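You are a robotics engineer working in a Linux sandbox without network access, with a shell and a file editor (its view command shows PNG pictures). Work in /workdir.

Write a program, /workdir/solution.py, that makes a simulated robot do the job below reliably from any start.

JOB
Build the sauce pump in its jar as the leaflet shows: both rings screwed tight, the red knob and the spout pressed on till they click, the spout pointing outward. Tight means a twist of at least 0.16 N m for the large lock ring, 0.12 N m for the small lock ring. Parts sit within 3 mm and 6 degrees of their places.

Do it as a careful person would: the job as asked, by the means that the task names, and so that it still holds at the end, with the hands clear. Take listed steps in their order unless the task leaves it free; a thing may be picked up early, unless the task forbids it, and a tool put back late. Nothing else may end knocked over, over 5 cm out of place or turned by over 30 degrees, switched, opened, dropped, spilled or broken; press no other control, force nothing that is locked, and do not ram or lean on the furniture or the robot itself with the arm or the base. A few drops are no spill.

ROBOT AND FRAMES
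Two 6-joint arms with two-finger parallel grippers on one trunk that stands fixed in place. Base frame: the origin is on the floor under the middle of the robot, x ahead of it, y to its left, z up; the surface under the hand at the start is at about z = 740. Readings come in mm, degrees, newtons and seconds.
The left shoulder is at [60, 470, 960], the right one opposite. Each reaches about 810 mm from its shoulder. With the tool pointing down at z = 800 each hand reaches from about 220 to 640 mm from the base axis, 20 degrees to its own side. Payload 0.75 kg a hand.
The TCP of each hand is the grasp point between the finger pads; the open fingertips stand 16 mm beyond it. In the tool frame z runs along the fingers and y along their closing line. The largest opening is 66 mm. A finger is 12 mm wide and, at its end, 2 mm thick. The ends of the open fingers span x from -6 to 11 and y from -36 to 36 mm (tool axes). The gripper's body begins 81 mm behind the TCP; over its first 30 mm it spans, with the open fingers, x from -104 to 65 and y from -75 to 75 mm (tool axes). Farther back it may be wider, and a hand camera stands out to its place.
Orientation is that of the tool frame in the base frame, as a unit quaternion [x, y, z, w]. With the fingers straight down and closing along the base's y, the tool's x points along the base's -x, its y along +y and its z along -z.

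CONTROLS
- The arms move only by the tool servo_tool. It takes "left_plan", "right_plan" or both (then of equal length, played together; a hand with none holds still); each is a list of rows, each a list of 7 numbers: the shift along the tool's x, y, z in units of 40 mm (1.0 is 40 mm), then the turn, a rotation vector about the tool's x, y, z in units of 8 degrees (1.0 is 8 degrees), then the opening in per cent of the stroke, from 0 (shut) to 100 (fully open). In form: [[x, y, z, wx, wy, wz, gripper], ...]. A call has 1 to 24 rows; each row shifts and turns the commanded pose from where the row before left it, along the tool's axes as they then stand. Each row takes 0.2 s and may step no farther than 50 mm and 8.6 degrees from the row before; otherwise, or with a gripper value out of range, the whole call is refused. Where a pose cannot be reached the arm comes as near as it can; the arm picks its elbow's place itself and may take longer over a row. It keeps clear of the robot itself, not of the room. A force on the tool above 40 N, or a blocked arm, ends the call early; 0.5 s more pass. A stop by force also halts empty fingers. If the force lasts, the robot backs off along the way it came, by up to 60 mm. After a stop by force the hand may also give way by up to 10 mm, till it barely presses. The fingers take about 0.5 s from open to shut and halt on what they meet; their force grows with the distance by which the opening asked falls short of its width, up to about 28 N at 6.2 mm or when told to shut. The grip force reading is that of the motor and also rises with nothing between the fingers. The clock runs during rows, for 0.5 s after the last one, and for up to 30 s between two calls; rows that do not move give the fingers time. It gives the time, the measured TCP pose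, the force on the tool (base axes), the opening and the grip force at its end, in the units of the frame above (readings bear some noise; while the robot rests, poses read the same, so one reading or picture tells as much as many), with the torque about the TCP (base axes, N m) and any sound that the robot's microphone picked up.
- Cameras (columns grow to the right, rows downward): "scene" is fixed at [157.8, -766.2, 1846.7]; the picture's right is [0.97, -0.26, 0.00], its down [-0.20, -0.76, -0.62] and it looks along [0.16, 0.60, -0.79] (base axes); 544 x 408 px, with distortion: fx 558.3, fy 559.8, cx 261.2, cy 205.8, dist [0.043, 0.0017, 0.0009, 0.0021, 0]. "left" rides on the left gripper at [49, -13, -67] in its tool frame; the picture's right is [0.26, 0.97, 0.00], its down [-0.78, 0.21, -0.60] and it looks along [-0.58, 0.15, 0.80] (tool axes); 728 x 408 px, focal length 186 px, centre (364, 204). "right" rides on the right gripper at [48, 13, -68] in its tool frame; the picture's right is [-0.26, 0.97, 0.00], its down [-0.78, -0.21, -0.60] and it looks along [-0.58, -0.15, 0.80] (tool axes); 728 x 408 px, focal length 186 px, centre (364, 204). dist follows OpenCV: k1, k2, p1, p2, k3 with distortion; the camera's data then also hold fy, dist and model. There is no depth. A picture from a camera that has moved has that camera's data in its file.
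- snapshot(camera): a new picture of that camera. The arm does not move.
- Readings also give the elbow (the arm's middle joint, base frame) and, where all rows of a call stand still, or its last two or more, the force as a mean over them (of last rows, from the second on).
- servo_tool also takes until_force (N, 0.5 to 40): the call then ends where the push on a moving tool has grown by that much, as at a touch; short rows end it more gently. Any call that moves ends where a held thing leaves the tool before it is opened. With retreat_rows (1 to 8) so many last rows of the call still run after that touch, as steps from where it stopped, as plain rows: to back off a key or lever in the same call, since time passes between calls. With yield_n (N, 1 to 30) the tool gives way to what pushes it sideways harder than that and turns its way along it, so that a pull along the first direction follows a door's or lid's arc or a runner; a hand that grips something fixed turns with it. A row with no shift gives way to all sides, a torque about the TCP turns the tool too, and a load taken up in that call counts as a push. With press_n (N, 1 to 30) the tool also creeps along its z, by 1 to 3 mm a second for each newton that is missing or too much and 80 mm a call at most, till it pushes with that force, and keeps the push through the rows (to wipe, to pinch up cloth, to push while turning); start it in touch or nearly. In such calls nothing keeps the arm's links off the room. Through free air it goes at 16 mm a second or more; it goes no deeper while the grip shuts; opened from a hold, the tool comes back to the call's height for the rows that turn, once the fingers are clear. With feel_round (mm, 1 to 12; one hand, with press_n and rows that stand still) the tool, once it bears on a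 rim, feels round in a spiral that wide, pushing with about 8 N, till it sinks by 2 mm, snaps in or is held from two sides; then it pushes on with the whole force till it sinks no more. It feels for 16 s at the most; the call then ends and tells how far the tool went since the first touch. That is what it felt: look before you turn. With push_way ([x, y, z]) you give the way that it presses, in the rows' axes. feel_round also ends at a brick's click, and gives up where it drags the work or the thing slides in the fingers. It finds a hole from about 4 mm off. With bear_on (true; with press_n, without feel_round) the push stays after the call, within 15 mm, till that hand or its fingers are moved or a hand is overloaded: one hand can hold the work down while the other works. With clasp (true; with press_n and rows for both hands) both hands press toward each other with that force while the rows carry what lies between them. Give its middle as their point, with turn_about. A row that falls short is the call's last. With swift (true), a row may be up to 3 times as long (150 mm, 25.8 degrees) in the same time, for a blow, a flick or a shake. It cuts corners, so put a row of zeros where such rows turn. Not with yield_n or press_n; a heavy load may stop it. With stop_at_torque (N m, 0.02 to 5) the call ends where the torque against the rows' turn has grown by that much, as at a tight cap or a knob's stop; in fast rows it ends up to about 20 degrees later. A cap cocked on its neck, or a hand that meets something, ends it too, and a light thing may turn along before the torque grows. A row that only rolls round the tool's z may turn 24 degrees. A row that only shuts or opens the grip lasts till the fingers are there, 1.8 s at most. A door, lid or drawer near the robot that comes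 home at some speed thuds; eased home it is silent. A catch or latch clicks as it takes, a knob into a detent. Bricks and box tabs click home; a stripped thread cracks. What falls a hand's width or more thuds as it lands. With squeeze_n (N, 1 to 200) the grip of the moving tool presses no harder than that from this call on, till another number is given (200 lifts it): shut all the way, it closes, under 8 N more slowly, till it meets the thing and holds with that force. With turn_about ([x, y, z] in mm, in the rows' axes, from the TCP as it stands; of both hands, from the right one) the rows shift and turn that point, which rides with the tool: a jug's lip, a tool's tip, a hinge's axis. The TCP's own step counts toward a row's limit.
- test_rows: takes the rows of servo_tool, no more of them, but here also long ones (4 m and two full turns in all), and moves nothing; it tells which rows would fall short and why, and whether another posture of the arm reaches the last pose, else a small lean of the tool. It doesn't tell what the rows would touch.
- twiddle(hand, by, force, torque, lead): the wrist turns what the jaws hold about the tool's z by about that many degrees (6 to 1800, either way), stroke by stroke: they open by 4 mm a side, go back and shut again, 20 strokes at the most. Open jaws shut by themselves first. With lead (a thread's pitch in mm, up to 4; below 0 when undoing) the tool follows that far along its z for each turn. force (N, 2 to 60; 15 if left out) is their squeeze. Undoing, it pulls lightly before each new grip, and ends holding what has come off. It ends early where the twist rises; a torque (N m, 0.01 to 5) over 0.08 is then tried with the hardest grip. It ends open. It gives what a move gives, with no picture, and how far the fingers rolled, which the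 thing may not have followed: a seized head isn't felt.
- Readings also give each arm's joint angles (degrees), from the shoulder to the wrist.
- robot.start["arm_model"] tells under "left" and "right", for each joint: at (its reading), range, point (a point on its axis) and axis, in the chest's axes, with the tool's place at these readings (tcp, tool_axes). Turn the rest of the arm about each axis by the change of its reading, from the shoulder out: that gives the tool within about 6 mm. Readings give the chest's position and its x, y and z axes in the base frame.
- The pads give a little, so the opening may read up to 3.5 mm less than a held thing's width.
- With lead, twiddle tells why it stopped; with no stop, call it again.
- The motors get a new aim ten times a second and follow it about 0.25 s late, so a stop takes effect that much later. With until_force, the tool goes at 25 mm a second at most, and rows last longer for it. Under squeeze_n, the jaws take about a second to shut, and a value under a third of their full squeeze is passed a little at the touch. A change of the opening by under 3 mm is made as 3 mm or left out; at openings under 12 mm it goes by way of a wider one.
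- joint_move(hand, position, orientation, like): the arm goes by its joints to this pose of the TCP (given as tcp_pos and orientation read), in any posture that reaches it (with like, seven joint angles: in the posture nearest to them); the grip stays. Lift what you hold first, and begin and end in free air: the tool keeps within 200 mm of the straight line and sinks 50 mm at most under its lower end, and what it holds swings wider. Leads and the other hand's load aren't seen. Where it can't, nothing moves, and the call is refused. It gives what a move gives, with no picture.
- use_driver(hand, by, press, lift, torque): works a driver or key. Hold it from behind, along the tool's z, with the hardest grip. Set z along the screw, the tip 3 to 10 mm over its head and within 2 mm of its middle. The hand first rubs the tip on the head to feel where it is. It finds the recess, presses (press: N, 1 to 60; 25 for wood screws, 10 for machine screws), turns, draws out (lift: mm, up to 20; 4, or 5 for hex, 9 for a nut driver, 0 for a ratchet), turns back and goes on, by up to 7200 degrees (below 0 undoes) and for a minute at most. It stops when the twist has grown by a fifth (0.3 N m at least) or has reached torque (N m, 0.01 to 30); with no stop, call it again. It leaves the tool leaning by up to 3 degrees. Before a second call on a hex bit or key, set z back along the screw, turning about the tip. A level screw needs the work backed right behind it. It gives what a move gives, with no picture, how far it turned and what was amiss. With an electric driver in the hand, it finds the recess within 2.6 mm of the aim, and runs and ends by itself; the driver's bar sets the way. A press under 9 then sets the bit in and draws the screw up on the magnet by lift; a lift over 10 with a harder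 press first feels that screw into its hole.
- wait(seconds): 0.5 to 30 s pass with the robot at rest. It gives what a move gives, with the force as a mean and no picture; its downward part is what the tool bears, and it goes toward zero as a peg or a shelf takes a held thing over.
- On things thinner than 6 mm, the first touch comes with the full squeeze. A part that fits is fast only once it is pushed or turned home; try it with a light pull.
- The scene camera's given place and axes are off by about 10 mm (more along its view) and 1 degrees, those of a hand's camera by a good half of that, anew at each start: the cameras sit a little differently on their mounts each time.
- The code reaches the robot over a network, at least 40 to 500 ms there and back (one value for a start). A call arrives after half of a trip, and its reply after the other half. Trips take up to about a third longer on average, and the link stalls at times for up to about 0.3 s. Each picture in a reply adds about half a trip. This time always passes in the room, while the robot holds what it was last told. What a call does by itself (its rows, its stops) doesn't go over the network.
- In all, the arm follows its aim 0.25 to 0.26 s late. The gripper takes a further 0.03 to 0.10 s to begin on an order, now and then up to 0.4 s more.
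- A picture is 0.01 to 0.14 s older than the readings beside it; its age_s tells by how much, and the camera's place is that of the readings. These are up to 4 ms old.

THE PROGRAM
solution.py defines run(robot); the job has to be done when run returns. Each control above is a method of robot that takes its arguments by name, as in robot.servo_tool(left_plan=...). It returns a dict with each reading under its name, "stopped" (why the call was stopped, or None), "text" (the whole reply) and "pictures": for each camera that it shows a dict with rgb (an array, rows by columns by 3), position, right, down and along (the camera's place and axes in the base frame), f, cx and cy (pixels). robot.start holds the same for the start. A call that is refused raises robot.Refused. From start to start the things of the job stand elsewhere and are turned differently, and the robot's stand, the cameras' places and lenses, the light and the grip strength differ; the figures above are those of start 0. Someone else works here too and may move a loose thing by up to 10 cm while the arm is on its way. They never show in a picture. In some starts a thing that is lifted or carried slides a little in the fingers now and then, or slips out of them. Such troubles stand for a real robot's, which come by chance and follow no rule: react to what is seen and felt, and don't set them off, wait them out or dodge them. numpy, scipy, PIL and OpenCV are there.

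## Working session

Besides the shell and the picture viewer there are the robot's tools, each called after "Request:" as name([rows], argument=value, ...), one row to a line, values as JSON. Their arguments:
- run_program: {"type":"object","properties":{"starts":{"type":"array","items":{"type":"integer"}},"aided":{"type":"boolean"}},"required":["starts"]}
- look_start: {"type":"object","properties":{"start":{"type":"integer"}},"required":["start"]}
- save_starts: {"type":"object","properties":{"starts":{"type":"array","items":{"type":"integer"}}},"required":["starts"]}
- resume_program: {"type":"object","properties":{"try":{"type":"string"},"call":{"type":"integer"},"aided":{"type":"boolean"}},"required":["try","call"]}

Start 0 reads:
clock: 0.0
left_tcp_pos: [335.4, 108.1, 1037.2]
left_orientation: [0.002, 1.0, 0.007, -0.005]
left_wrist_force: [0.5, -0.4, 0.6]
left_moment: [-0.02, 0.03, 0.02]
left_grip_width: 65.9
left_finger_force: 0.2
left_joint angles: [52.7, 20.0, 0.0, 67.1, 0.0, 93.9, 52.5]
left_elbow: [156.0, 344.0, 1221.0]
right_tcp_pos: [326.8, -132.1, 1044.0]
right_orientation: [-0.003, 1.0, -0.005, -0.005]
right_wrist_force: [-0.8, 0.4, -0.7]
right_moment: [0.02, 0.02, 0.01]
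right_grip_width: 65.9
right_finger_force: 0.1
right_joint angles: [51.7, 14.7, 0.0, 73.6, 0.1, 92.6, 51.4]
right_elbow: [143.0, -364.9, 1234.9]
chest position: [0.0, -0.0, 960.0]
chest axes: [[1.0, 0.0, 0.0], [0.0, 1.0, 0.0], [0.0, 0.0, 1.0]]
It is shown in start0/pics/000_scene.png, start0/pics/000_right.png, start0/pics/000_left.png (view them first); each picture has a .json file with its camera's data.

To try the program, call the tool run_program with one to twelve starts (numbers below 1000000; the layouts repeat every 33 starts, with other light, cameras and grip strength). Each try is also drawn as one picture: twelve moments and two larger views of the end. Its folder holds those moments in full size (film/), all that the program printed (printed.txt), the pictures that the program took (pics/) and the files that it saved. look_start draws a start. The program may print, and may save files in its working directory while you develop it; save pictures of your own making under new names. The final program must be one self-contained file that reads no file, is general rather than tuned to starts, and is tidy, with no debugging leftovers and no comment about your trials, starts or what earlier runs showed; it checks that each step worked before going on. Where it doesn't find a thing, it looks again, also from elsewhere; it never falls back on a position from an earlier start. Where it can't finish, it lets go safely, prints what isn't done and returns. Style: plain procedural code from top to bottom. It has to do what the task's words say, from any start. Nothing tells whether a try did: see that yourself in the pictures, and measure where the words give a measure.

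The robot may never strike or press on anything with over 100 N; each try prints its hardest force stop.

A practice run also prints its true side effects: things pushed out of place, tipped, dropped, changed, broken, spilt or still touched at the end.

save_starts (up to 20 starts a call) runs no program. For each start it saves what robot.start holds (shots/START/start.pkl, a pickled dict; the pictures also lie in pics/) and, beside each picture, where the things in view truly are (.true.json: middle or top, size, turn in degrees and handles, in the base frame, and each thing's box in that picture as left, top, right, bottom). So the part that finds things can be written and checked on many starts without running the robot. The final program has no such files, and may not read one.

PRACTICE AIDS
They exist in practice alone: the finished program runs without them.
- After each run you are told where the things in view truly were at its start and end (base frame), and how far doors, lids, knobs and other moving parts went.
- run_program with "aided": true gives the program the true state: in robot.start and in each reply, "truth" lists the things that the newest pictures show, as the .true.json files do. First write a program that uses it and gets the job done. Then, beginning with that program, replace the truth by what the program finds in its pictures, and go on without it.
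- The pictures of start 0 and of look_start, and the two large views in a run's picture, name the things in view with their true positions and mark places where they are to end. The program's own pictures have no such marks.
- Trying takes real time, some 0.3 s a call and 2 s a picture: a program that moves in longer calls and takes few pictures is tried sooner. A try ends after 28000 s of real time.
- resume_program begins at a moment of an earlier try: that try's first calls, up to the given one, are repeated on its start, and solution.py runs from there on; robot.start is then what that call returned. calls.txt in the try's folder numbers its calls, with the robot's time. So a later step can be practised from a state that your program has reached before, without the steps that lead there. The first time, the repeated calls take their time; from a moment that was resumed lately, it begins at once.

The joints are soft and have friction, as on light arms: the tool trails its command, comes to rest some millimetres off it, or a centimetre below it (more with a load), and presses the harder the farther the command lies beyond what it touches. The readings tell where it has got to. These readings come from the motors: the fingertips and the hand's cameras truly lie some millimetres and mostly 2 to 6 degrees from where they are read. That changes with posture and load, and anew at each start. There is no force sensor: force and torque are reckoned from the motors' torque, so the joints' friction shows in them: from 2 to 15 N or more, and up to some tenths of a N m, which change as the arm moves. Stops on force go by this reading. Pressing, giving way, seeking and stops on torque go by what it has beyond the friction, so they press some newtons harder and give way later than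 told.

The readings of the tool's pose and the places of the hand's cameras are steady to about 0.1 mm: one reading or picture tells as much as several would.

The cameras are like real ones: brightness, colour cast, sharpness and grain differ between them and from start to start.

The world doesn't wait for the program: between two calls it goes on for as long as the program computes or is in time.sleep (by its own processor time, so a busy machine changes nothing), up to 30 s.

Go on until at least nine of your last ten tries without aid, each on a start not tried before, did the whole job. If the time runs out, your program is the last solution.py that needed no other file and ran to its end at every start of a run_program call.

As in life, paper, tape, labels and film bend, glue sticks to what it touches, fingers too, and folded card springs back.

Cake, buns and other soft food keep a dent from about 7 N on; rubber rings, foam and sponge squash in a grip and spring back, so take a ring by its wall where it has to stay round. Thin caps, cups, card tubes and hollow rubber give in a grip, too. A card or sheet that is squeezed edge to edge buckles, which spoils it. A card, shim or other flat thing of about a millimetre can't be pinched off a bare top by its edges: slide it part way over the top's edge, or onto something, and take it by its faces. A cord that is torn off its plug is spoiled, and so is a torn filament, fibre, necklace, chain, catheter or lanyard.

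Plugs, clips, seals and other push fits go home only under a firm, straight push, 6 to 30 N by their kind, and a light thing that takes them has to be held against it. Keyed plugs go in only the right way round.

```bash
cd /workdir; ls -laR . | head -50; cat start0/pics/*.json; nproc; free -g; python3 -V
```

```text
.:
total 16
drwxr-xr-x  4 agent agent 4096 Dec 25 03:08 .
drwxr-xr-x 22 root  root  4096 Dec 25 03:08 ..
drwxr-xr-x  2 agent agent 4096 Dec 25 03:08 pics
drwxr-xr-x  3 agent agent 4096 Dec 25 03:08 start0

./pics:
total 8
drwxr-xr-x 2 agent agent 4096 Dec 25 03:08 .
drwxr-xr-x 4 agent agent 4096 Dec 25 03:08 ..

./start0:
total 12
drwxr-xr-x 3 agent agent 4096 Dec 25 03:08 .
drwxr-xr-x 4 agent agent 4096 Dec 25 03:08 ..
drwxr-xr-x 2 agent agent 4096 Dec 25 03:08 pics

./start0/pics:
total 1120
drwxr-xr-x 2 agent agent   4096 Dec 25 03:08 .
drwxr-xr-x 3 agent agent   4096 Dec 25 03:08 ..
-rw-r--r-- 1 agent agent    195 Jan  1  1970 000_left.json
-rw-r--r-- 1 agent agent 372173 Jan  1  1970 000_left.png
-rw-r--r-- 1 agent agent    198 Jan  1  1970 000_right.json
-rw-r--r-- 1 agent agent 410033 Jan  1  1970 000_right.png
-rw-r--r-- 1 agent agent    271 Jan  1  1970 000_scene.json
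-rw-r--r-- 1 agent agent 336255 Jan  1  1970 000_scene.png
{"position": [287.9, 94.4, 1105.4], "right": [-0.2529, 0.9673, 0.0163], "down": [0.7822, 0.1945, 0.5919], "along": [0.5694, 0.1625, -0.8058], "f": 185.9, "cx": 364.0, "cy": 204.0, "age_s": 0.042}{"position": [280.3, -119.5, 1113.6], "right": [0.2517, 0.9678, -0.0127], "down": [0.7826, -0.1957, 0.591], "along": [0.5694, -0.1586, -0.8066], "f": 185.9, "cx": 364.0, "cy": 204.0, "age_s": 0.027}{"position": [157.8, -766.2, 1846.7], "right": [0.9653, -0.261, 0.0], "down": [-0.205, -0.7581, -0.6191], "along": [0.1616, 0.5977, -0.7853], "f": 558.3, "cx": 261.2, "cy": 205.8, "fy": 559.8, "dist": [0.043, 0.0017, 0.0009, 0.0021, 0], "model": "radial", "age_s": 0.116}2
               total        used        free      shared  buff/cache   available
Mem:               3           0           3           0           0           3
Swap:              0           0           0
Python 3.13.15
```

View /workdir/start0/pics/000_scene.png

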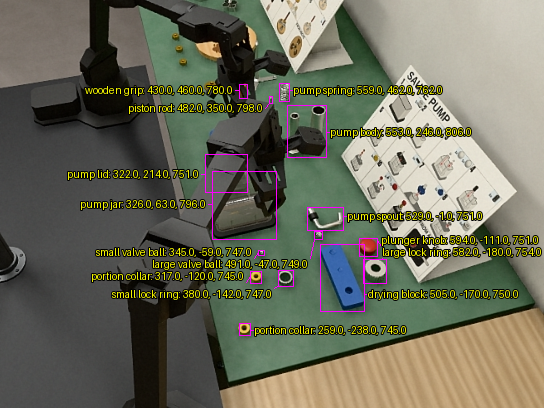

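View /workdir/start0/pics/000_right.png

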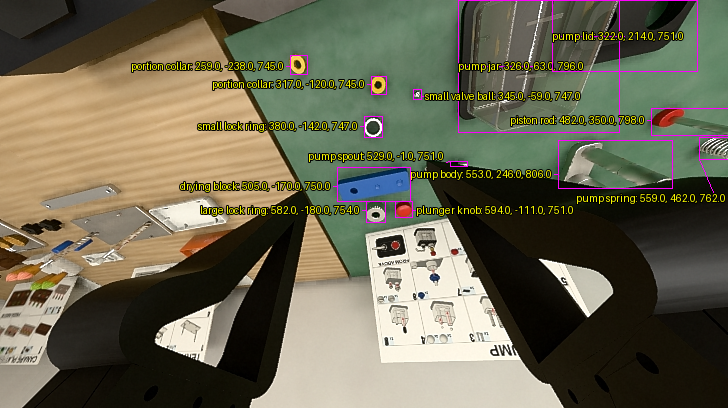

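View /workdir/start0/pics/000_left.png

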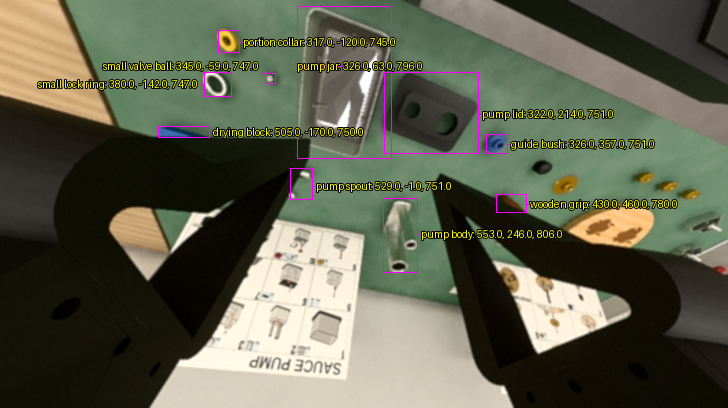

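Request:
save_starts(starts=[0,1,2,3,4,5,6,7,8,9,10,11,12,13,14,15,16,17,18,19])

```text
shots/0: start.pkl, pics/000_scene.true.json, pics/000_right.true.json, pics/000_left.true.json
shots/1: start.pkl, pics/000_scene.true.json, pics/000_right.true.json, pics/000_left.true.json
shots/2: start.pkl, pics/000_scene.true.json, pics/000_right.true.json, pics/000_left.true.json
shots/3: start.pkl, pics/000_scene.true.json, pics/000_right.true.json, pics/000_left.true.json
shots/4: start.pkl, pics/000_scene.true.json, pics/000_right.true.json, pics/000_left.true.json
shots/5: start.pkl, pics/000_scene.true.json, pics/000_right.true.json, pics/000_left.true.json
shots/6: start.pkl, pics/000_scene.true.json, pics/000_right.true.json, pics/000_left.true.json
shots/7: start.pkl, pics/000_scene.true.json, pics/000_right.true.json, pics/000_left.true.json
shots/8: start.pkl, pics/000_scene.true.json, pics/000_right.true.json, pics/000_left.true.json
shots/9: start.pkl, pics/000_scene.true.json, pics/000_right.true.json, pics/000_left.true.json
shots/10: start.pkl, pics/000_scene.true.json, pics/000_right.true.json, pics/000_left.true.json
shots/11: start.pkl, pics/000_scene.true.json, pics/000_right.true.json, pics/000_left.true.json
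shots/12: start.pkl, pics/000_scene.true.json, pics/000_right.true.json, pics/000_left.true.json
shots/13: start.pkl, pics/000_scene.true.json, pics/000_right.true.json, pics/000_left.true.json
shots/14: start.pkl, pics/000_scene.true.json, pics/000_right.true.json, pics/000_left.true.json
shots/15: start.pkl, pics/000_scene.true.json, pics/000_right.true.json, pics/000_left.true.json
shots/16: start.pkl, pics/000_scene.true.json, pics/000_right.true.json, pics/000_left.true.json
shots/17: start.pkl, pics/000_scene.true.json, pics/000_right.true.json, pics/000_left.true.json
shots/18: start.pkl, pics/000_scene.true.json, pics/000_right.true.json, pics/000_left.true.json
shots/19: start.pkl, pics/000_scene.true.json, pics/000_right.true.json, pics/000_left.true.json
```

```bash
cd /workdir; ls shots/0/pics; cat shots/0/pics/000_scene.true.json; echo; python3 -c "
import pickle
s=pickle.load(open('shots/0/start.pkl','rb'))
for k,v in s.items():
    if k!='pictures': print(k, repr(v))
    else:
        for c,p in v.items(): print(c,{a:b for a,b in p.items() if a!='rgb'})
"; pip list 2>/dev/null
```

```text
000_left.json
000_left.png
000_left.true.json
000_right.json
000_right.png
000_right.true.json
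000_scene.json
000_scene.png
000_scene.true.json
{"time_s": 0.0, "things": [{"name": "pump jar", "centre": [326.0, 63.0, 796.0], "size": [160.0, 110.0, 112.0], "yaw": -179.0, "tilt": 0, "foot_top_z": [740.0, 852.0], "box": [212, 171, 276, 239]}, {"name": "pump body", "centre": [553.0, 246.0, 806.0], "size": [104.0, 42.0, 132.0], "yaw": -177.0, "tilt": 0, "foot_top_z": [740.0, 872.0], "box": [287, 105, 326, 157]}, {"name": "large valve ball", "centre": [491.0, -47.0, 749.0], "size": [19.0, 19.0, 19.0], "yaw": -145.0, "tilt": 0, "foot_top_z": [740.0, 759.0], "box": [314, 231, 322, 239]}, {"name": "small valve ball", "centre": [345.0, -59.0, 747.0], "size": [14.0, 14.0, 14.0], "yaw": 137.0, "tilt": 0, "foot_top_z": [740.0, 754.0], "box": [258, 250, 264, 255]}, {"name": "pump spring", "centre": [559.0, 462.0, 762.0], "size": [28.0, 27.0, 45.0], "yaw": -37.0, "tilt": 0, "foot_top_z": [740.0, 785.0], "box": [279, 83, 289, 101]}, {"name": "piston rod", "centre": [482.0, 350.0, 798.0], "size": [29.0, 29.0, 115.0], "yaw": 99.0, "tilt": 0, "foot_top_z": [740.0, 855.0], "box": [269, 96, 272, 103]}, {"name": "pump lid", "centre": [322.0, 214.0, 751.0], "size": [144.0, 94.0, 22.0], "yaw": -93.0, "tilt": 0, "foot_top_z": [740.0, 762.0], "box": [205, 154, 247, 192]}, {"name": "guide bush", "centre": [326.0, 357.0, 751.0], "size": [35.0, 35.0, 23.0], "yaw": -18.0, "tilt": 0, "foot_top_z": [740.0, 763.0]}, {"name": "portion collar", "centre": [317.0, -120.0, 745.0], "size": [24.0, 23.0, 11.0], "yaw": -129.0, "tilt": 0, "foot_top_z": [740.0, 751.0], "box": [250, 271, 261, 283]}, {"name": "portion collar", "centre": [259.0, -238.0, 745.0], "size": [24.0, 23.0, 11.0], "yaw": 151.0, "tilt": 0, "foot_top_z": [740.0, 751.0], "box": [239, 323, 250, 335]}, {"name": "large lock ring", "centre": [582.0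, -180.0, 754.0], "size": [48.0, 48.0, 28.0], "yaw": -37.0, "tilt": 0, "foot_top_z": [740.0, 768.0], "box": [363, 259, 386, 283]}, {"name": "small lock ring", "centre": [380.0, -142.0, 747.0], "size": [34.0, 34.0, 15.0], "yaw": -59.0, "tilt": 0, "foot_top_z": [740.0, 755.0], "box": [278, 270, 293, 286]}, {"name": "plunger knob", "centre": [594.0, -111.0, 751.0], "size": [40.0, 38.0, 22.0], "yaw": 93.0, "tilt": 0, "foot_top_z": [740.0, 762.0], "box": [359, 238, 377, 256]}, {"name": "pump spout", "centre": [529.0, -1.0, 751.0], "size": [85.0, 23.0, 66.0], "yaw": 6.0, "tilt": 101, "foot_top_z": [733.0, 768.0], "box": [307, 207, 343, 230]}, {"name": "drying block", "centre": [505.0, -170.0, 750.0], "size": [160.0, 50.0, 20.0], "yaw": -90.0, "tilt": 0, "foot_top_z": [740.0, 760.0], "box": [320, 244, 364, 311]}, {"name": "wooden grip", "centre": [430.0, 460.0, 780.0], "size": [28.0, 27.0, 80.0], "yaw": 90.0, "tilt": 0, "foot_top_z": [740.0, 820.0], "box": [239, 84, 247, 98]}]}
stopped None
text 'clock: 0.0\nleft_tcp_pos: [335.4, 108.1, 1037.2]\nleft_orientation: [0.002, 1.0, 0.007, -0.005]\nleft_wrist_force: [0.5, -0.4, 0.6]\nleft_moment: [-0.02, 0.03, 0.02]\nleft_grip_width: 65.9\nleft_finger_force: 0.2\nleft_joint angles: [52.7, 20.0, 0.0, 67.1, 0.0, 93.9, 52.5]\nleft_elbow: [156.0, 344.0, 1221.0]\nright_tcp_pos: [326.8, -132.1, 1044.0]\nright_orientation: [-0.003, 1.0, -0.005, -0.005]\nright_wrist_force: [-0.8, 0.4, -0.7]\nright_moment: [0.02, 0.02, 0.01]\nright_grip_width: 65.9\nright_finger_force: 0.1\nright_joint angles: [51.7, 14.7, 0.0, 73.6, 0.1, 92.6, 51.4]\nright_elbow: [143.0, -364.9, 1234.9]\nchest position: [0.0, -0.0, 960.0]\nchest axes: [[1.0, 0.0, 0.0], [0.0, 1.0, 0.0], [0.0, 0.0, 1.0]]'
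clock 0.0
left_tcp_pos [335.4, 108.1, 1037.2]
left_orientation [0.002, 1.0, 0.007, -0.005]
left_wrist_force [0.5, -0.4, 0.6]
left_moment [-0.02, 0.03, 0.02]
left_grip_width 65.9
left_finger_force 0.2
left_joint angles [52.7, 20.0, 0.0, 67.1, 0.0, 93.9, 52.5]
left_elbow [156.0, 344.0, 1221.0]
right_tcp_pos [326.8, -132.1, 1044.0]
right_orientation [-0.003, 1.0, -0.005, -0.005]
right_wrist_force [-0.8, 0.4, -0.7]
right_moment [0.02, 0.02, 0.01]
right_grip_width 65.9
right_finger_force 0.1
right_joint angles [51.7, 14.7, 0.0, 73.6, 0.1, 92.6, 51.4]
right_elbow [143.0, -364.9, 1234.9]
chest position [0.0, -0.0, 960.0]
chest axes [[1.0, 0.0, 0.0], [0.0, 1.0, 0.0], [0.0, 0.0, 1.0]]
scene {'position': array([ 157.8, -766.2, 1846.7]), 'right': array([ 0.9653, -0.261 ,  0.    ]), 'down': array([-0.205 , -0.7581, -0.6191]), 'along': array([ 0.1616,  0.5977, -0.7853]), 'f': 558.3, 'cx': 261.2, 'cy': 205.8, 'fy': 559.8, 'dist': array([0.043 , 0.0017, 0.0009, 0.0021, 0.    ]), 'model': 'radial', 'age_s': 0.116}
right {'position': array([ 280.3, -119.5, 1113.6]), 'right': array([ 0.2517,  0.9678, -0.0127]), 'down': array([ 0.7826, -0.1957,  0.591 ]), 'along': array([ 0.5694, -0.1586, -0.8066]), 'f': 185.9, 'cx': 364.0, 'cy': 204.0, 'age_s': 0.027}
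left {'position': array([ 287.9,   94.4, 1105.4]), 'right': array([-0.2529,  0.9673,  0.0163]), 'down': array([0.7822, 0.1945, 0.5919]), 'along': array([ 0.5694,  0.1625, -0.8058]), 'f': 185.9, 'cx': 364.0, 'cy': 204.0, 'age_s': 0.042}
arm_model {'left': {'at': [52.71, 20.02, 0.0, 67.05, 0.01, 93.92, 52.49], 'range': [[-175.0, 175.0], [-104.0, 70.0], [0.0, 0.0], [2.0, 178.0], [-175.0, 175.0], [-105.0, 126.0], [-175.0, 175.0]], 'point': [[60.0, 470.0, -48.0], [60.0, 470.0, 0.0], [60.0, 470.0, 0.0], [156.1, 343.8, 261.5], [277.1, 184.9, 271.7], [337.7, 105.4, 276.8], [336.5, 106.8, 172.1]], 'axis': [[0.0, 0.0, -1.0], [0.7956, 0.6059, 0.0], [0.0, 0.0, 0.0], [0.7956, 0.6059, 0.0], [-0.6051, 0.7945, -0.051], [0.7956, 0.6059, -0.0001], [0.0106, -0.0137, 0.9999]], 'slides': [False, False, False, False, False, False, False], 'tcp': [335.6, 108.2, 77.1], 'tool_axes': [[-0.9999, 0.0029, 0.0098], [0.0031, 0.9999, 0.0137], [-0.0098, 0.0137, -0.9999]]}, 'right': {'at': [51.67, 14.68, 0.0, 73.61, 0.09, 92.57, 51.36], 'range': [[-175.0, 175.0], [-104.0, 70.0], [0.0, 0.0], [2.0, 178.0], [-175.0, 175.0], [-105.0, 126.0], [-175.0, 175.0]], 'point': [[60.0, -470.0, -48.1], [60.0, -470.0, 0.0], [60.0, -470.0, 0.0], [142.9, -365.2, 275.1], [266.9, -208.3, 281.0], [328.9, -129.9, 284.0], [327.8, -131.1, 179.3]], 'axis': [[0.0, 0.0, 1.0], [-0.7845, 0.6202, 0.0], [0.0, 0.0, 0.0], [-0.7845, 0.6202, 0.0], [0.6199, 0.7841, 0.0297], [-0.7845, 0.6202, 0.0015], [-0.0106, -0.011, -0.9999]], 'slides': [False, False, False, False, False, False, False], 'tcp': [326.8, -132.1, 84.3], 'tool_axes': [[-0.9999, -0.0045, 0.0098], [-0.0046, 0.9999, -0.0109], [-0.0098, -0.011, -0.9999]]}}
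```

Request:
save_starts(starts=[20,21,22,23,24,25,26,27,28,29,30,31,32])

```text
shots/20: start.pkl, pics/000_scene.true.json, pics/000_right.true.json, pics/000_left.true.json
shots/21: start.pkl, pics/000_scene.true.json, pics/000_right.true.json, pics/000_left.true.json
shots/22: start.pkl, pics/000_scene.true.json, pics/000_right.true.json, pics/000_left.true.json
shots/23: start.pkl, pics/000_scene.true.json, pics/000_right.true.json, pics/000_left.true.json
shots/24: start.pkl, pics/000_scene.true.json, pics/000_right.true.json, pics/000_left.true.json
shots/25: start.pkl, pics/000_scene.true.json, pics/000_right.true.json, pics/000_left.true.json
shots/26: start.pkl, pics/000_scene.true.json, pics/000_right.true.json, pics/000_left.true.json
shots/27: start.pkl, pics/000_scene.true.json, pics/000_right.true.json, pics/000_left.true.json
shots/28: start.pkl, pics/000_scene.true.json, pics/000_right.true.json, pics/000_left.true.json
shots/29: start.pkl, pics/000_scene.true.json, pics/000_right.true.json, pics/000_left.true.json
shots/30: start.pkl, pics/000_scene.true.json, pics/000_right.true.json, pics/000_left.true.json
shots/31: start.pkl, pics/000_scene.true.json, pics/000_right.true.json, pics/000_left.true.json
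shots/32: start.pkl, pics/000_scene.true.json, pics/000_right.true.json, pics/000_left.true.json
```

```bash
cd /workdir; mkdir -p tmp; python3 -c "
from PIL import Image
W=Image.new('RGB',(544*3,408*3))
for i in range(9):
    W.paste(Image.open(f'shots/{i}/pics/000_scene.png'),(544*(i%3),408*(i//3)))
W.save('tmp/a.png')
"
```

```text
(no output)
```

View /workdir/tmp/a.png

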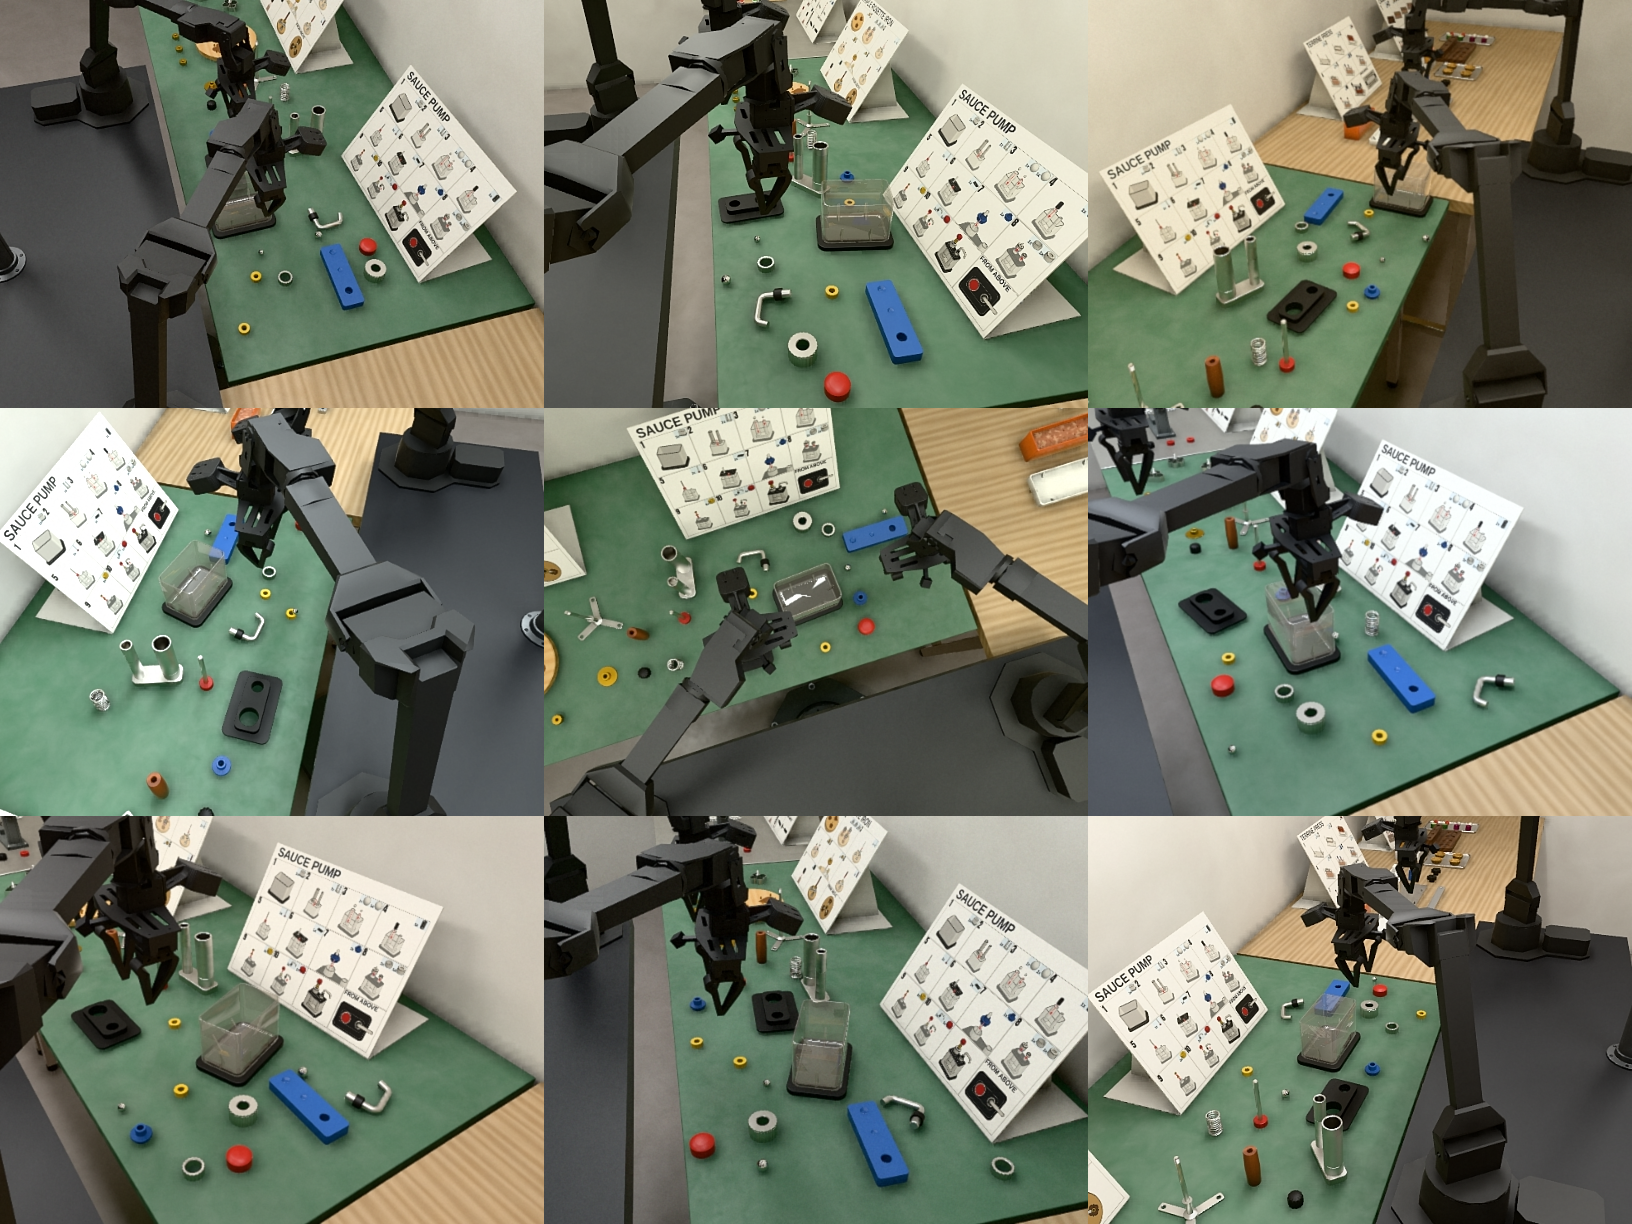

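Request:
look_start(start=4)

```text
clock: 0.0
left_tcp_pos: [345.2, 70.2, 1020.3]
left_orientation: [0.002, 1.0, 0.006, -0.005]
left_wrist_force: [-0.2, -0.7, -0.6]
left_moment: [-0.02, -0.04, -0.01]
left_grip_width: 66.1
left_finger_force: 0.2
left_joint angles: [54.5, 28.5, 0.0, 56.8, 0.1, 95.7, 54.2]
left_elbow: [173.9, 311.0, 1195.1]
right_tcp_pos: [405.3, -256.5, 994.2]
right_orientation: [-0.002, 1.0, -0.003, -0.007]
right_wrist_force: [-0.3, 0.1, -0.2]
right_moment: [0.0, 0.01, 0.0]
right_grip_width: 66.1
right_finger_force: 0.0
right_joint angles: [31.7, 10.5, 0.0, 89.1, 0.1, 81.3, 31.4]
right_elbow: [156.1, -409.9, 1243.9]
chest position: [0.0, 0.0, 960.0]
chest axes: [[1.0, 0.0, 0.0], [0.0, 1.0, 0.0], [0.0, 0.0, 1.0]]
pictures: runs/003_start4/pics/000_scene.png, runs/003_start4/pics/000_right.png, runs/003_start4/pics/000_left.png
```

```bash
cd /workdir; grep -l leaflet shots/*/pics/*.true.json; python3 -c "
import json,glob
for f in glob.glob('shots/*/pics/*.true.json'):
    for t in json.load(open(f))['things']:
        if 'leaflet' in t['name']: print(f,t)
import pickle
for s in range(33):
    d=pickle.load(open(f'shots/{s}/start.pkl','rb'))
    p=d['pictures']
    print(s,d['left_tcp_pos'],d['right_tcp_pos'],p['scene']['position'],p['scene']['f'],p['left']['f'],p['right']['f'],p['left'].get('dist'),p['left']['rgb'].shape,p['scene']['rgb'].shape, d['arm_model']['left']['point'][1], d['arm_model']['right']['point'][1],d['chest position'])
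"
```

```text
shots/26/pics/000_left.true.json
shots/26/pics/000_right.true.json
shots/26/pics/000_scene.true.json
shots/26/pics/000_scene.true.json {'name': 'sauce pump leaflet', 'centre': [720.0, -40.0, 873.0], 'size': [420.0, 193.0, 265.0], 'yaw': -104.0, 'tilt': 0, 'foot_top_z': [740.0, 1005.0], 'box': [303, -10, 535, 239]}
shots/26/pics/000_right.true.json {'name': 'sauce pump leaflet', 'centre': [720.0, -40.0, 873.0], 'size': [420.0, 193.0, 265.0], 'yaw': -104.0, 'tilt': 0, 'foot_top_z': [740.0, 1005.0], 'box': [428, 123, 711, 330]}
shots/26/pics/000_left.true.json {'name': 'sauce pump leaflet', 'centre': [720.0, -40.0, 873.0], 'size': [420.0, 193.0, 265.0], 'yaw': -104.0, 'tilt': 0, 'foot_top_z': [740.0, 1005.0], 'box': [94, 217, 352, 360]}
0 [335.4, 108.1, 1037.2] [326.8, -132.1, 1044.0] [ 157.8 -766.2 1846.7] 558.3 185.9 185.9 None (408, 728, 3) (408, 544, 3) [60.0, 470.0, 0.0] [60.0, -470.0, 0.0] [0.0, -0.0, 960.0]
1 [310.1, 169.9, 1071.5] [343.0, -79.4, 1032.4] [ 315.2 -593.2 1390.7] 452.8 185.9 185.9 None (408, 728, 3) (408, 544, 3) [60.0, 470.0, 0.0] [60.0, -470.0, 0.0] [-0.1, 0.1, 960.0]
2 [344.2, 75.2, 1006.1] [404.8, -309.5, 1069.0] [  75.7  992.9 1528.8] 558.3 185.9 185.9 None (408, 728, 3) (408, 544, 3) [60.0, 470.0, 0.0] [60.0, -470.0, 0.0] [-0.1, 0.0, 960.1]
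3 [330.2, 125.6, 1055.5] [337.3, -101.7, 991.5] [ 190.7  613.7 1564.5] 446.9 185.9 185.9 None (408, 728, 3) (408, 544, 3) [60.0, 470.0, 0.0] [60.0, -470.0, 0.0] [0.1, -0.0, 960.1]
4 [345.2, 70.2, 1020.3] [405.3, -256.5, 994.2] [2.5630e+02 1.1000e+00 1.7908e+03] 421.8 185.9 185.9 None (408, 728, 3) (408, 544, 3) [60.0, 470.0, 0.0] [60.0, -470.0, 0.0] [0.0, 0.0, 960.0]
5 [266.2, 113.7, 1079.1] [415.0, -228.4, 1003.5] [ 190.5 -815.4 1430.2] 558.3 185.9 185.9 None (408, 728, 3) (408, 544, 3) [60.0, 470.0, 0.0] [60.0, -470.0, 0.0] [-0.2, -0.2, 960.0]
6 [329.9, 125.2, 1017.4] [319.1, -151.6, 1047.5] [ 106.4 -716.3 1432.1] 558.3 185.9 185.9 None (408, 728, 3) (408, 544, 3) [60.0, 470.0, 0.0] [60.0, -470.0, 0.0] [-0.0, 0.1, 959.8]
7 [324.3, 139.6, 1029.6] [336.9, -102.8, 994.5] [ 298.7 -801.2 1437.8] 558.3 185.9 185.9 None (408, 728, 3) (408, 544, 3) [60.0, 470.0, 0.0] [60.0, -470.0, 0.0] [-0.0, -0.0, 960.1]
8 [339.3, 95.8, 996.8] [303.0, -180.9, 1093.9] [  39.4 1057.7 1551.7] 558.3 185.9 185.9 None (408, 728, 3) (408, 544, 3) [60.0, 470.0, 0.0] [60.0, -470.0, 0.0] [0.1, 0.0, 960.0]
9 [346.2, 232.9, 1030.0] [323.7, -139.6, 994.1] [ 306.8 -625.8 1497.4] 495.0 185.9 185.9 None (408, 728, 3) (408, 544, 3) [60.0, 470.0, 0.0] [60.0, -470.0, 0.0] [-0.1, 0.1, 959.9]
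10 [303.1, 183.3, 1091.6] [341.9, -82.0, 970.5] [  78.4 -426.  1643.7] 476.7 185.9 185.9 None (408, 728, 3) (408, 544, 3) [60.0, 470.0, 0.0] [60.0, -470.0, 0.0] [-0.1, -0.2, 960.0]
11 [271.3, 100.2, 1064.4] [308.3, -172.7, 1090.6] [ 292.6 -665.6 1448.6] 537.1 185.9 185.9 None (408, 728, 3) (408, 544, 3) [60.0, 470.0, 0.0] [60.0, -470.0, 0.0] [0.1, -0.1, 960.1]
12 [373.0, 186.2, 997.0] [267.2, -108.8, 1082.6] [ 176.9 -703.5 1381.7] 558.3 185.9 185.9 None (408, 728, 3) (408, 544, 3) [60.0, 470.0, 0.0] [60.0, -470.0, 0.0] [0.1, -0.1, 960.0]
13 [364.6, 202.5, 1030.9] [333.3, -114.0, 994.2] [ 275.9  944.6 1697.4] 558.3 185.9 185.9 None (408, 728, 3) (408, 544, 3) [60.0, 470.0, 0.0] [60.0, -470.0, 0.0] [0.1, -0.0, 960.2]
14 [277.1, 81.8, 1064.8] [345.9, -233.1, 1038.7] [ 309.1  189.3 1740.4] 475.0 185.9 185.9 None (408, 728, 3) (408, 544, 3) [60.0, 470.0, 0.0] [60.0, -470.0, 0.0] [0.0, 0.0, 960.0]
15 [342.4, 83.3, 989.8] [309.6, -169.1, 1071.0] [ 218.8 -490.6 1603.5] 475.7 185.9 185.9 None (408, 728, 3) (408, 544, 3) [60.0, 470.0, 0.0] [60.0, -470.0, 0.0] [-0.0, 0.1, 960.2]
16 [275.8, 86.9, 1080.0] [314.3, -161.7, 1041.3] [ 323.4 -510.3 1608. ] 501.6 185.9 185.9 None (408, 728, 3) (408, 544, 3) [60.0, 470.0, 0.0] [60.0, -470.0, 0.0] [0.1, 0.0, 960.0]
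17 [358.3, 266.4, 1048.4] [344.7, -72.9, 1014.1] [ 212.  -700.4 1416.5] 521.1 185.9 185.9 None (408, 728, 3) (408, 544, 3) [60.0, 470.0, 0.0] [60.0, -470.0, 0.0] [0.0, -0.2, 960.0]
18 [332.3, 118.0, 1007.0] [324.1, -139.5, 1017.4] [ 216.8  735.7 1520.9] 527.7 185.9 185.9 None (408, 728, 3) (408, 544, 3) [60.0, 470.0, 0.0] [60.0, -470.0, 0.0] [-0.0, -0.0, 959.9]
19 [346.8, 63.5, 1029.4] [447.2, -306.4, 1000.4] [ 276.2  644.4 1347.8] 548.1 185.9 185.9 None (408, 728, 3) (408, 544, 3) [60.0, 470.0, 0.0] [60.0, -470.0, 0.0] [0.1, 0.0, 959.9]
20 [332.1, 118.6, 1045.1] [375.7, -181.1, 1001.8] [ 200.9  605.  1490. ] 463.7 185.9 185.9 None (408, 728, 3) (408, 544, 3) [60.0, 470.0, 0.0] [60.0, -470.0, 0.0] [0.0, -0.1, 959.9]
21 [343.4, 76.9, 970.5] [428.0, -386.8, 993.9] [  50.  -842.8 1743. ] 558.3 185.9 185.9 None (408, 728, 3) (408, 544, 3) [60.0, 470.0, 0.0] [60.0, -470.0, 0.0] [0.0, 0.1, 960.1]
22 [335.9, 108.2, 1050.6] [310.9, -168.3, 1068.7] [  20.9 -823.3 1419.4] 479.5 185.9 185.9 None (408, 728, 3) (408, 544, 3) [60.0, 470.0, 0.0] [60.0, -470.0, 0.0] [-0.1, 0.0, 959.8]
23 [309.4, 171.8, 1075.0] [279.4, -70.7, 1052.0] [ 231.5 -689.8 1847.9] 558.3 185.9 185.9 None (408, 728, 3) (408, 544, 3) [60.0, 470.0, 0.0] [60.0, -470.0, 0.0] [-0.0, -0.1, 960.0]
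24 [334.8, 110.3, 1013.4] [319.9, -149.0, 1017.5] [ 118.7 -704.4 1432.4] 541.4 185.9 185.9 None (408, 728, 3) (408, 544, 3) [60.0, 470.0, 0.0] [60.0, -470.0, 0.0] [-0.0, 0.2, 960.0]
25 [333.2, 115.1, 991.8] [313.9, -162.1, 1095.4] [ 218.2  575.7 1579.3] 524.8 185.9 185.9 None (408, 728, 3) (408, 544, 3) [60.0, 470.0, 0.0] [60.0, -470.0, 0.0] [-0.2, 0.1, 960.1]
26 [276.9, 81.6, 1081.2] [462.9, -340.3, 1021.3] [  21.6 -384.3 1659.3] 539.1 185.9 185.9 None (408, 728, 3) (408, 544, 3) [60.0, 470.0, 0.0] [60.0, -470.0, 0.0] [-0.1, 0.1, 960.0]
27 [345.1, 69.3, 968.7] [373.9, -184.8, 1012.8] [  14.7   45.  2076.9] 558.3 185.9 185.9 None (408, 728, 3) (408, 544, 3) [60.0, 470.0, 0.0] [60.0, -470.0, 0.0] [0.1, -0.1, 960.1]
28 [347.3, 61.1, 1014.2] [368.4, -196.2, 991.9] [ 357.6 -835.3 1453.2] 504.6 185.9 185.9 None (408, 728, 3) (408, 544, 3) [60.0, 470.0, 0.0] [60.0, -470.0, 0.0] [-0.1, 0.1, 960.0]
29 [346.0, 64.0, 970.0] [408.7, -277.2, 1044.1] [ 142.6 -747.6 1472.2] 449.9 185.9 185.9 None (408, 728, 3) (408, 544, 3) [60.0, 470.0, 0.0] [60.0, -470.0, 0.0] [0.0, -0.1, 960.0]
30 [345.0, 69.7, 970.2] [317.6, -153.7, 1037.2] [-105.8  925.2 1597.7] 558.3 185.9 185.9 None (408, 728, 3) (408, 544, 3) [60.0, 470.0, 0.0] [60.0, -470.0, 0.0] [0.1, -0.1, 959.9]
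31 [272.6, 95.7, 1072.4] [310.8, -168.0, 1091.4] [ 394.3 -814.  1326.6] 468.1 185.9 185.9 None (408, 728, 3) (408, 544, 3) [60.0, 470.0, 0.0] [60.0, -470.0, 0.0] [0.1, -0.2, 960.1]
32 [351.7, -2.2, 969.2] [405.2, -325.1, 1041.9] [  99.5  891.5 1627.1] 558.3 185.9 185.9 None (408, 728, 3) (408, 544, 3) [60.0, 470.0, 0.0] [60.0, -470.0, 0.0] [0.1, 0.1, 959.9]
```

View /workdir/runs/003_start4/pics/000_scene.png

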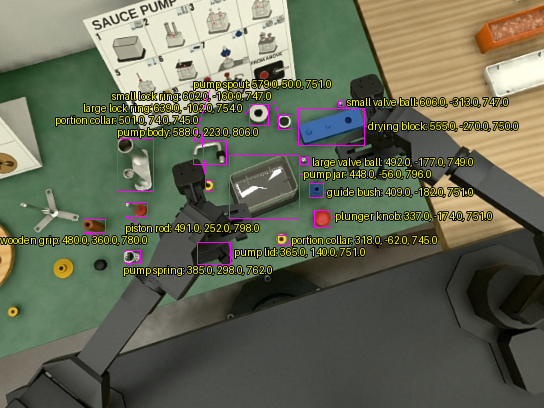

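```bash
cd /workdir; python3 -c "
from PIL import Image
W=Image.new('RGB',(544*4,408*3))
for i in range(12):
    W.paste(Image.open(f'shots/{i+9}/pics/000_scene.png'),(544*(i%4),408*(i//4)))
W.save('tmp/a.png')
W=Image.new('RGB',(544*4,408*3))
for i in range(12):
    W.paste(Image.open(f'shots/{i+21}/pics/000_scene.png'),(544*(i%4),408*(i//4)))
W.save('tmp/b.png')
"
```

```text
(no output)
```

View /workdir/tmp/b.png

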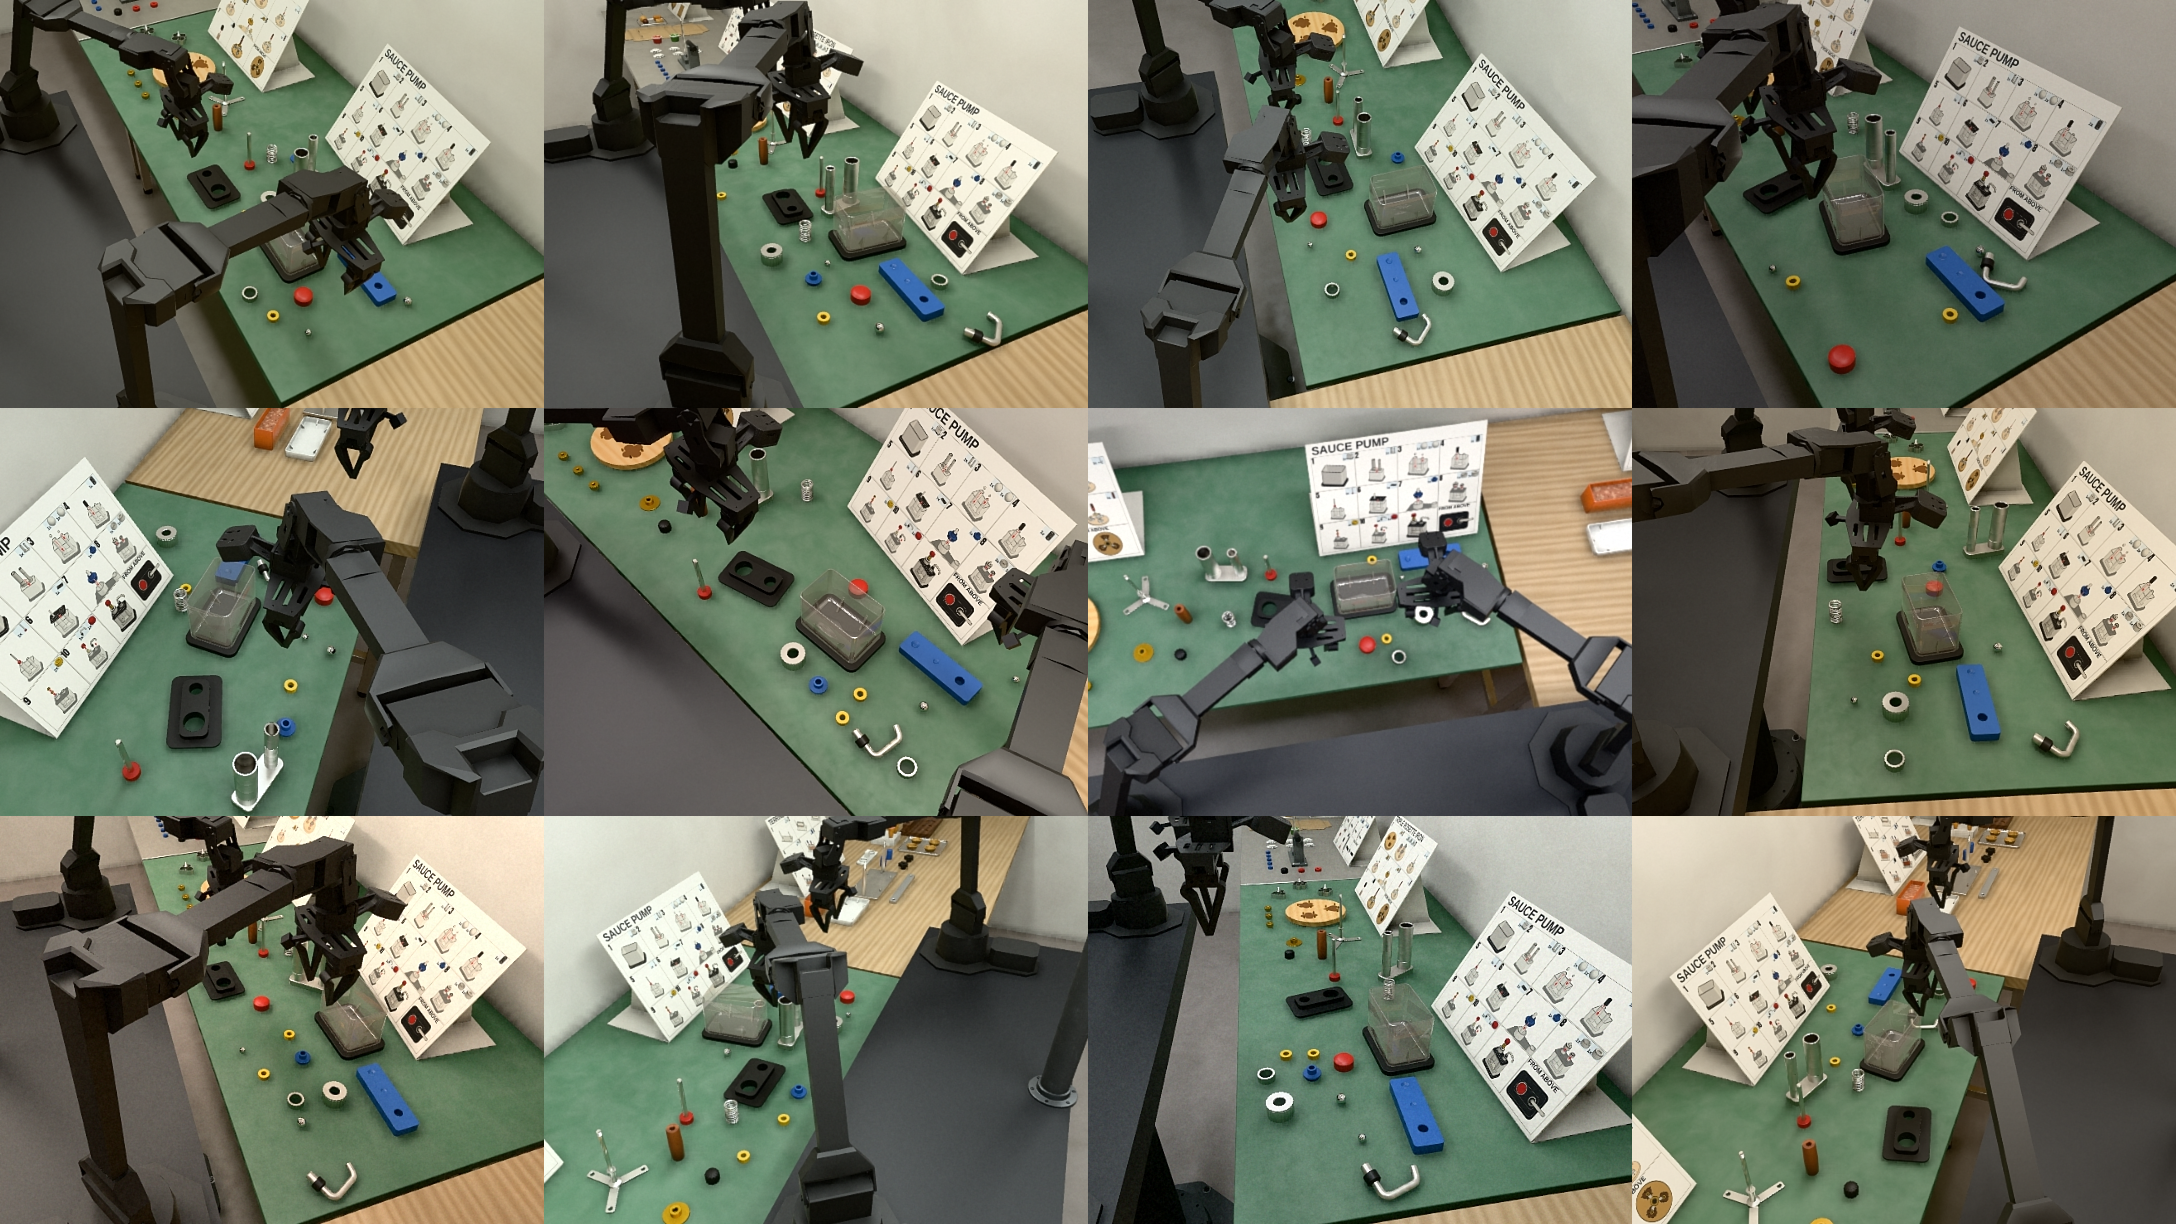

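```bash
cd /workdir; mkdir -p dev; cat > dev/lib0.py <<'EOF'
import numpy as np, time, pickle, os
from scipy.spatial.transform import Rotation as Rot
np.set_printoptions(precision=2, suppress=True, linewidth=200)
S = {}
def pose(r, h):
    return np.array(r[h + '_tcp_pos'], float), Rot.from_quat(r[h + '_orientation']).as_matrix()
def down(yaw, pitch=0, roll=0):
    return Rot.from_euler('z', yaw, degrees=True).as_matrix() @ Rot.from_euler('y', -pitch, degrees=True).as_matrix() @ Rot.from_euler('x', roll, degrees=True).as_matrix() @ np.diag([-1., 1, -1])
def rows_to(p0, R0, p1, R1, g, step=40, turn=7.5):
    rv = Rot.from_matrix(R0.T @ R1).as_rotvec(degrees=True)
    n = max(1, int(np.ceil(max(np.linalg.norm(p1 - p0) / step, np.linalg.norm(rv) / turn))))
    rows = []; R = R0
    dR = Rot.from_rotvec(rv / n, degrees=True).as_matrix()
    for i in range(n):
        rows.append([*map(float, R.T @ (p1 - p0) / n / 40), *map(float, rv / n / 8), float(g)])
        R = R @ dR
    return rows
def init(robot):
    S['robot'] = robot; S['r'] = robot.start
    for h in ('left', 'right'):
        S[h] = pose(robot.start, h); S[h + 'g'] = 100
def go(h, p, R, g=None, step=40, **kw):
    if g is not None: S[h + 'g'] = g
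    p = np.array(p, float)
    rows = rows_to(*S[h], p, R, S[h + 'g'], step)
    for i in range(0, len(rows), 24):
        r = S['robot'].servo_tool(**{h + '_plan': rows[i:i + 24]}, **kw)
    S[h] = (p, R); S['r'] = r
    q, Q = pose(r, h)
    print(h, 'cmd', p, 'err', q - p, Rot.from_matrix(Q @ R.T).as_rotvec(degrees=True), 'F', r[h + '_wrist_force'], r['stopped'], list(r['pictures']), r['clock'])
    return r
EOF
cat > dev/e1.py <<'EOF'
def run(robot):
    print(os.getcwd(), os.listdir('.'), os.path.exists('/workdir/dev'))
    print([a for a in dir(robot) if not a.startswith('_')])
    print(robot.start.get('truth'))
    init(robot)
    yaw = -14
    c = np.array([720., -40, 0]); n = np.array([np.cos(np.radians(yaw)), np.sin(np.radians(yaw)), 0]); t = np.array([-n[1], n[0], 0])
    r = go('left', [300, 300, 1080], down(0))
    print(r['text'])
    for k, (up, pitch) in enumerate([(200, 25), (120, 25), (50, 20)]):
        for s in ([150, 50, -50, -150] if k % 2 == 0 else [-150, -50, 50, 150]):
            p = c + n * (-96 + up * 0.5 - 55) + t * s + [0, 0, 740 + up + 25]
            if k==2: p = c + n * (-96 + up * 0.5 - 45) + t * s + [0, 0, 740 + up + 45]
            if k == 2 and s > 40: p[2] += 60; p += n * 30
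            go('right', p, down(yaw + 14, pitch))
            robot.snapshot(camera='right')
EOF
cat dev/lib0.py dev/e1.py > solution.py
```

```text
(no output)
```

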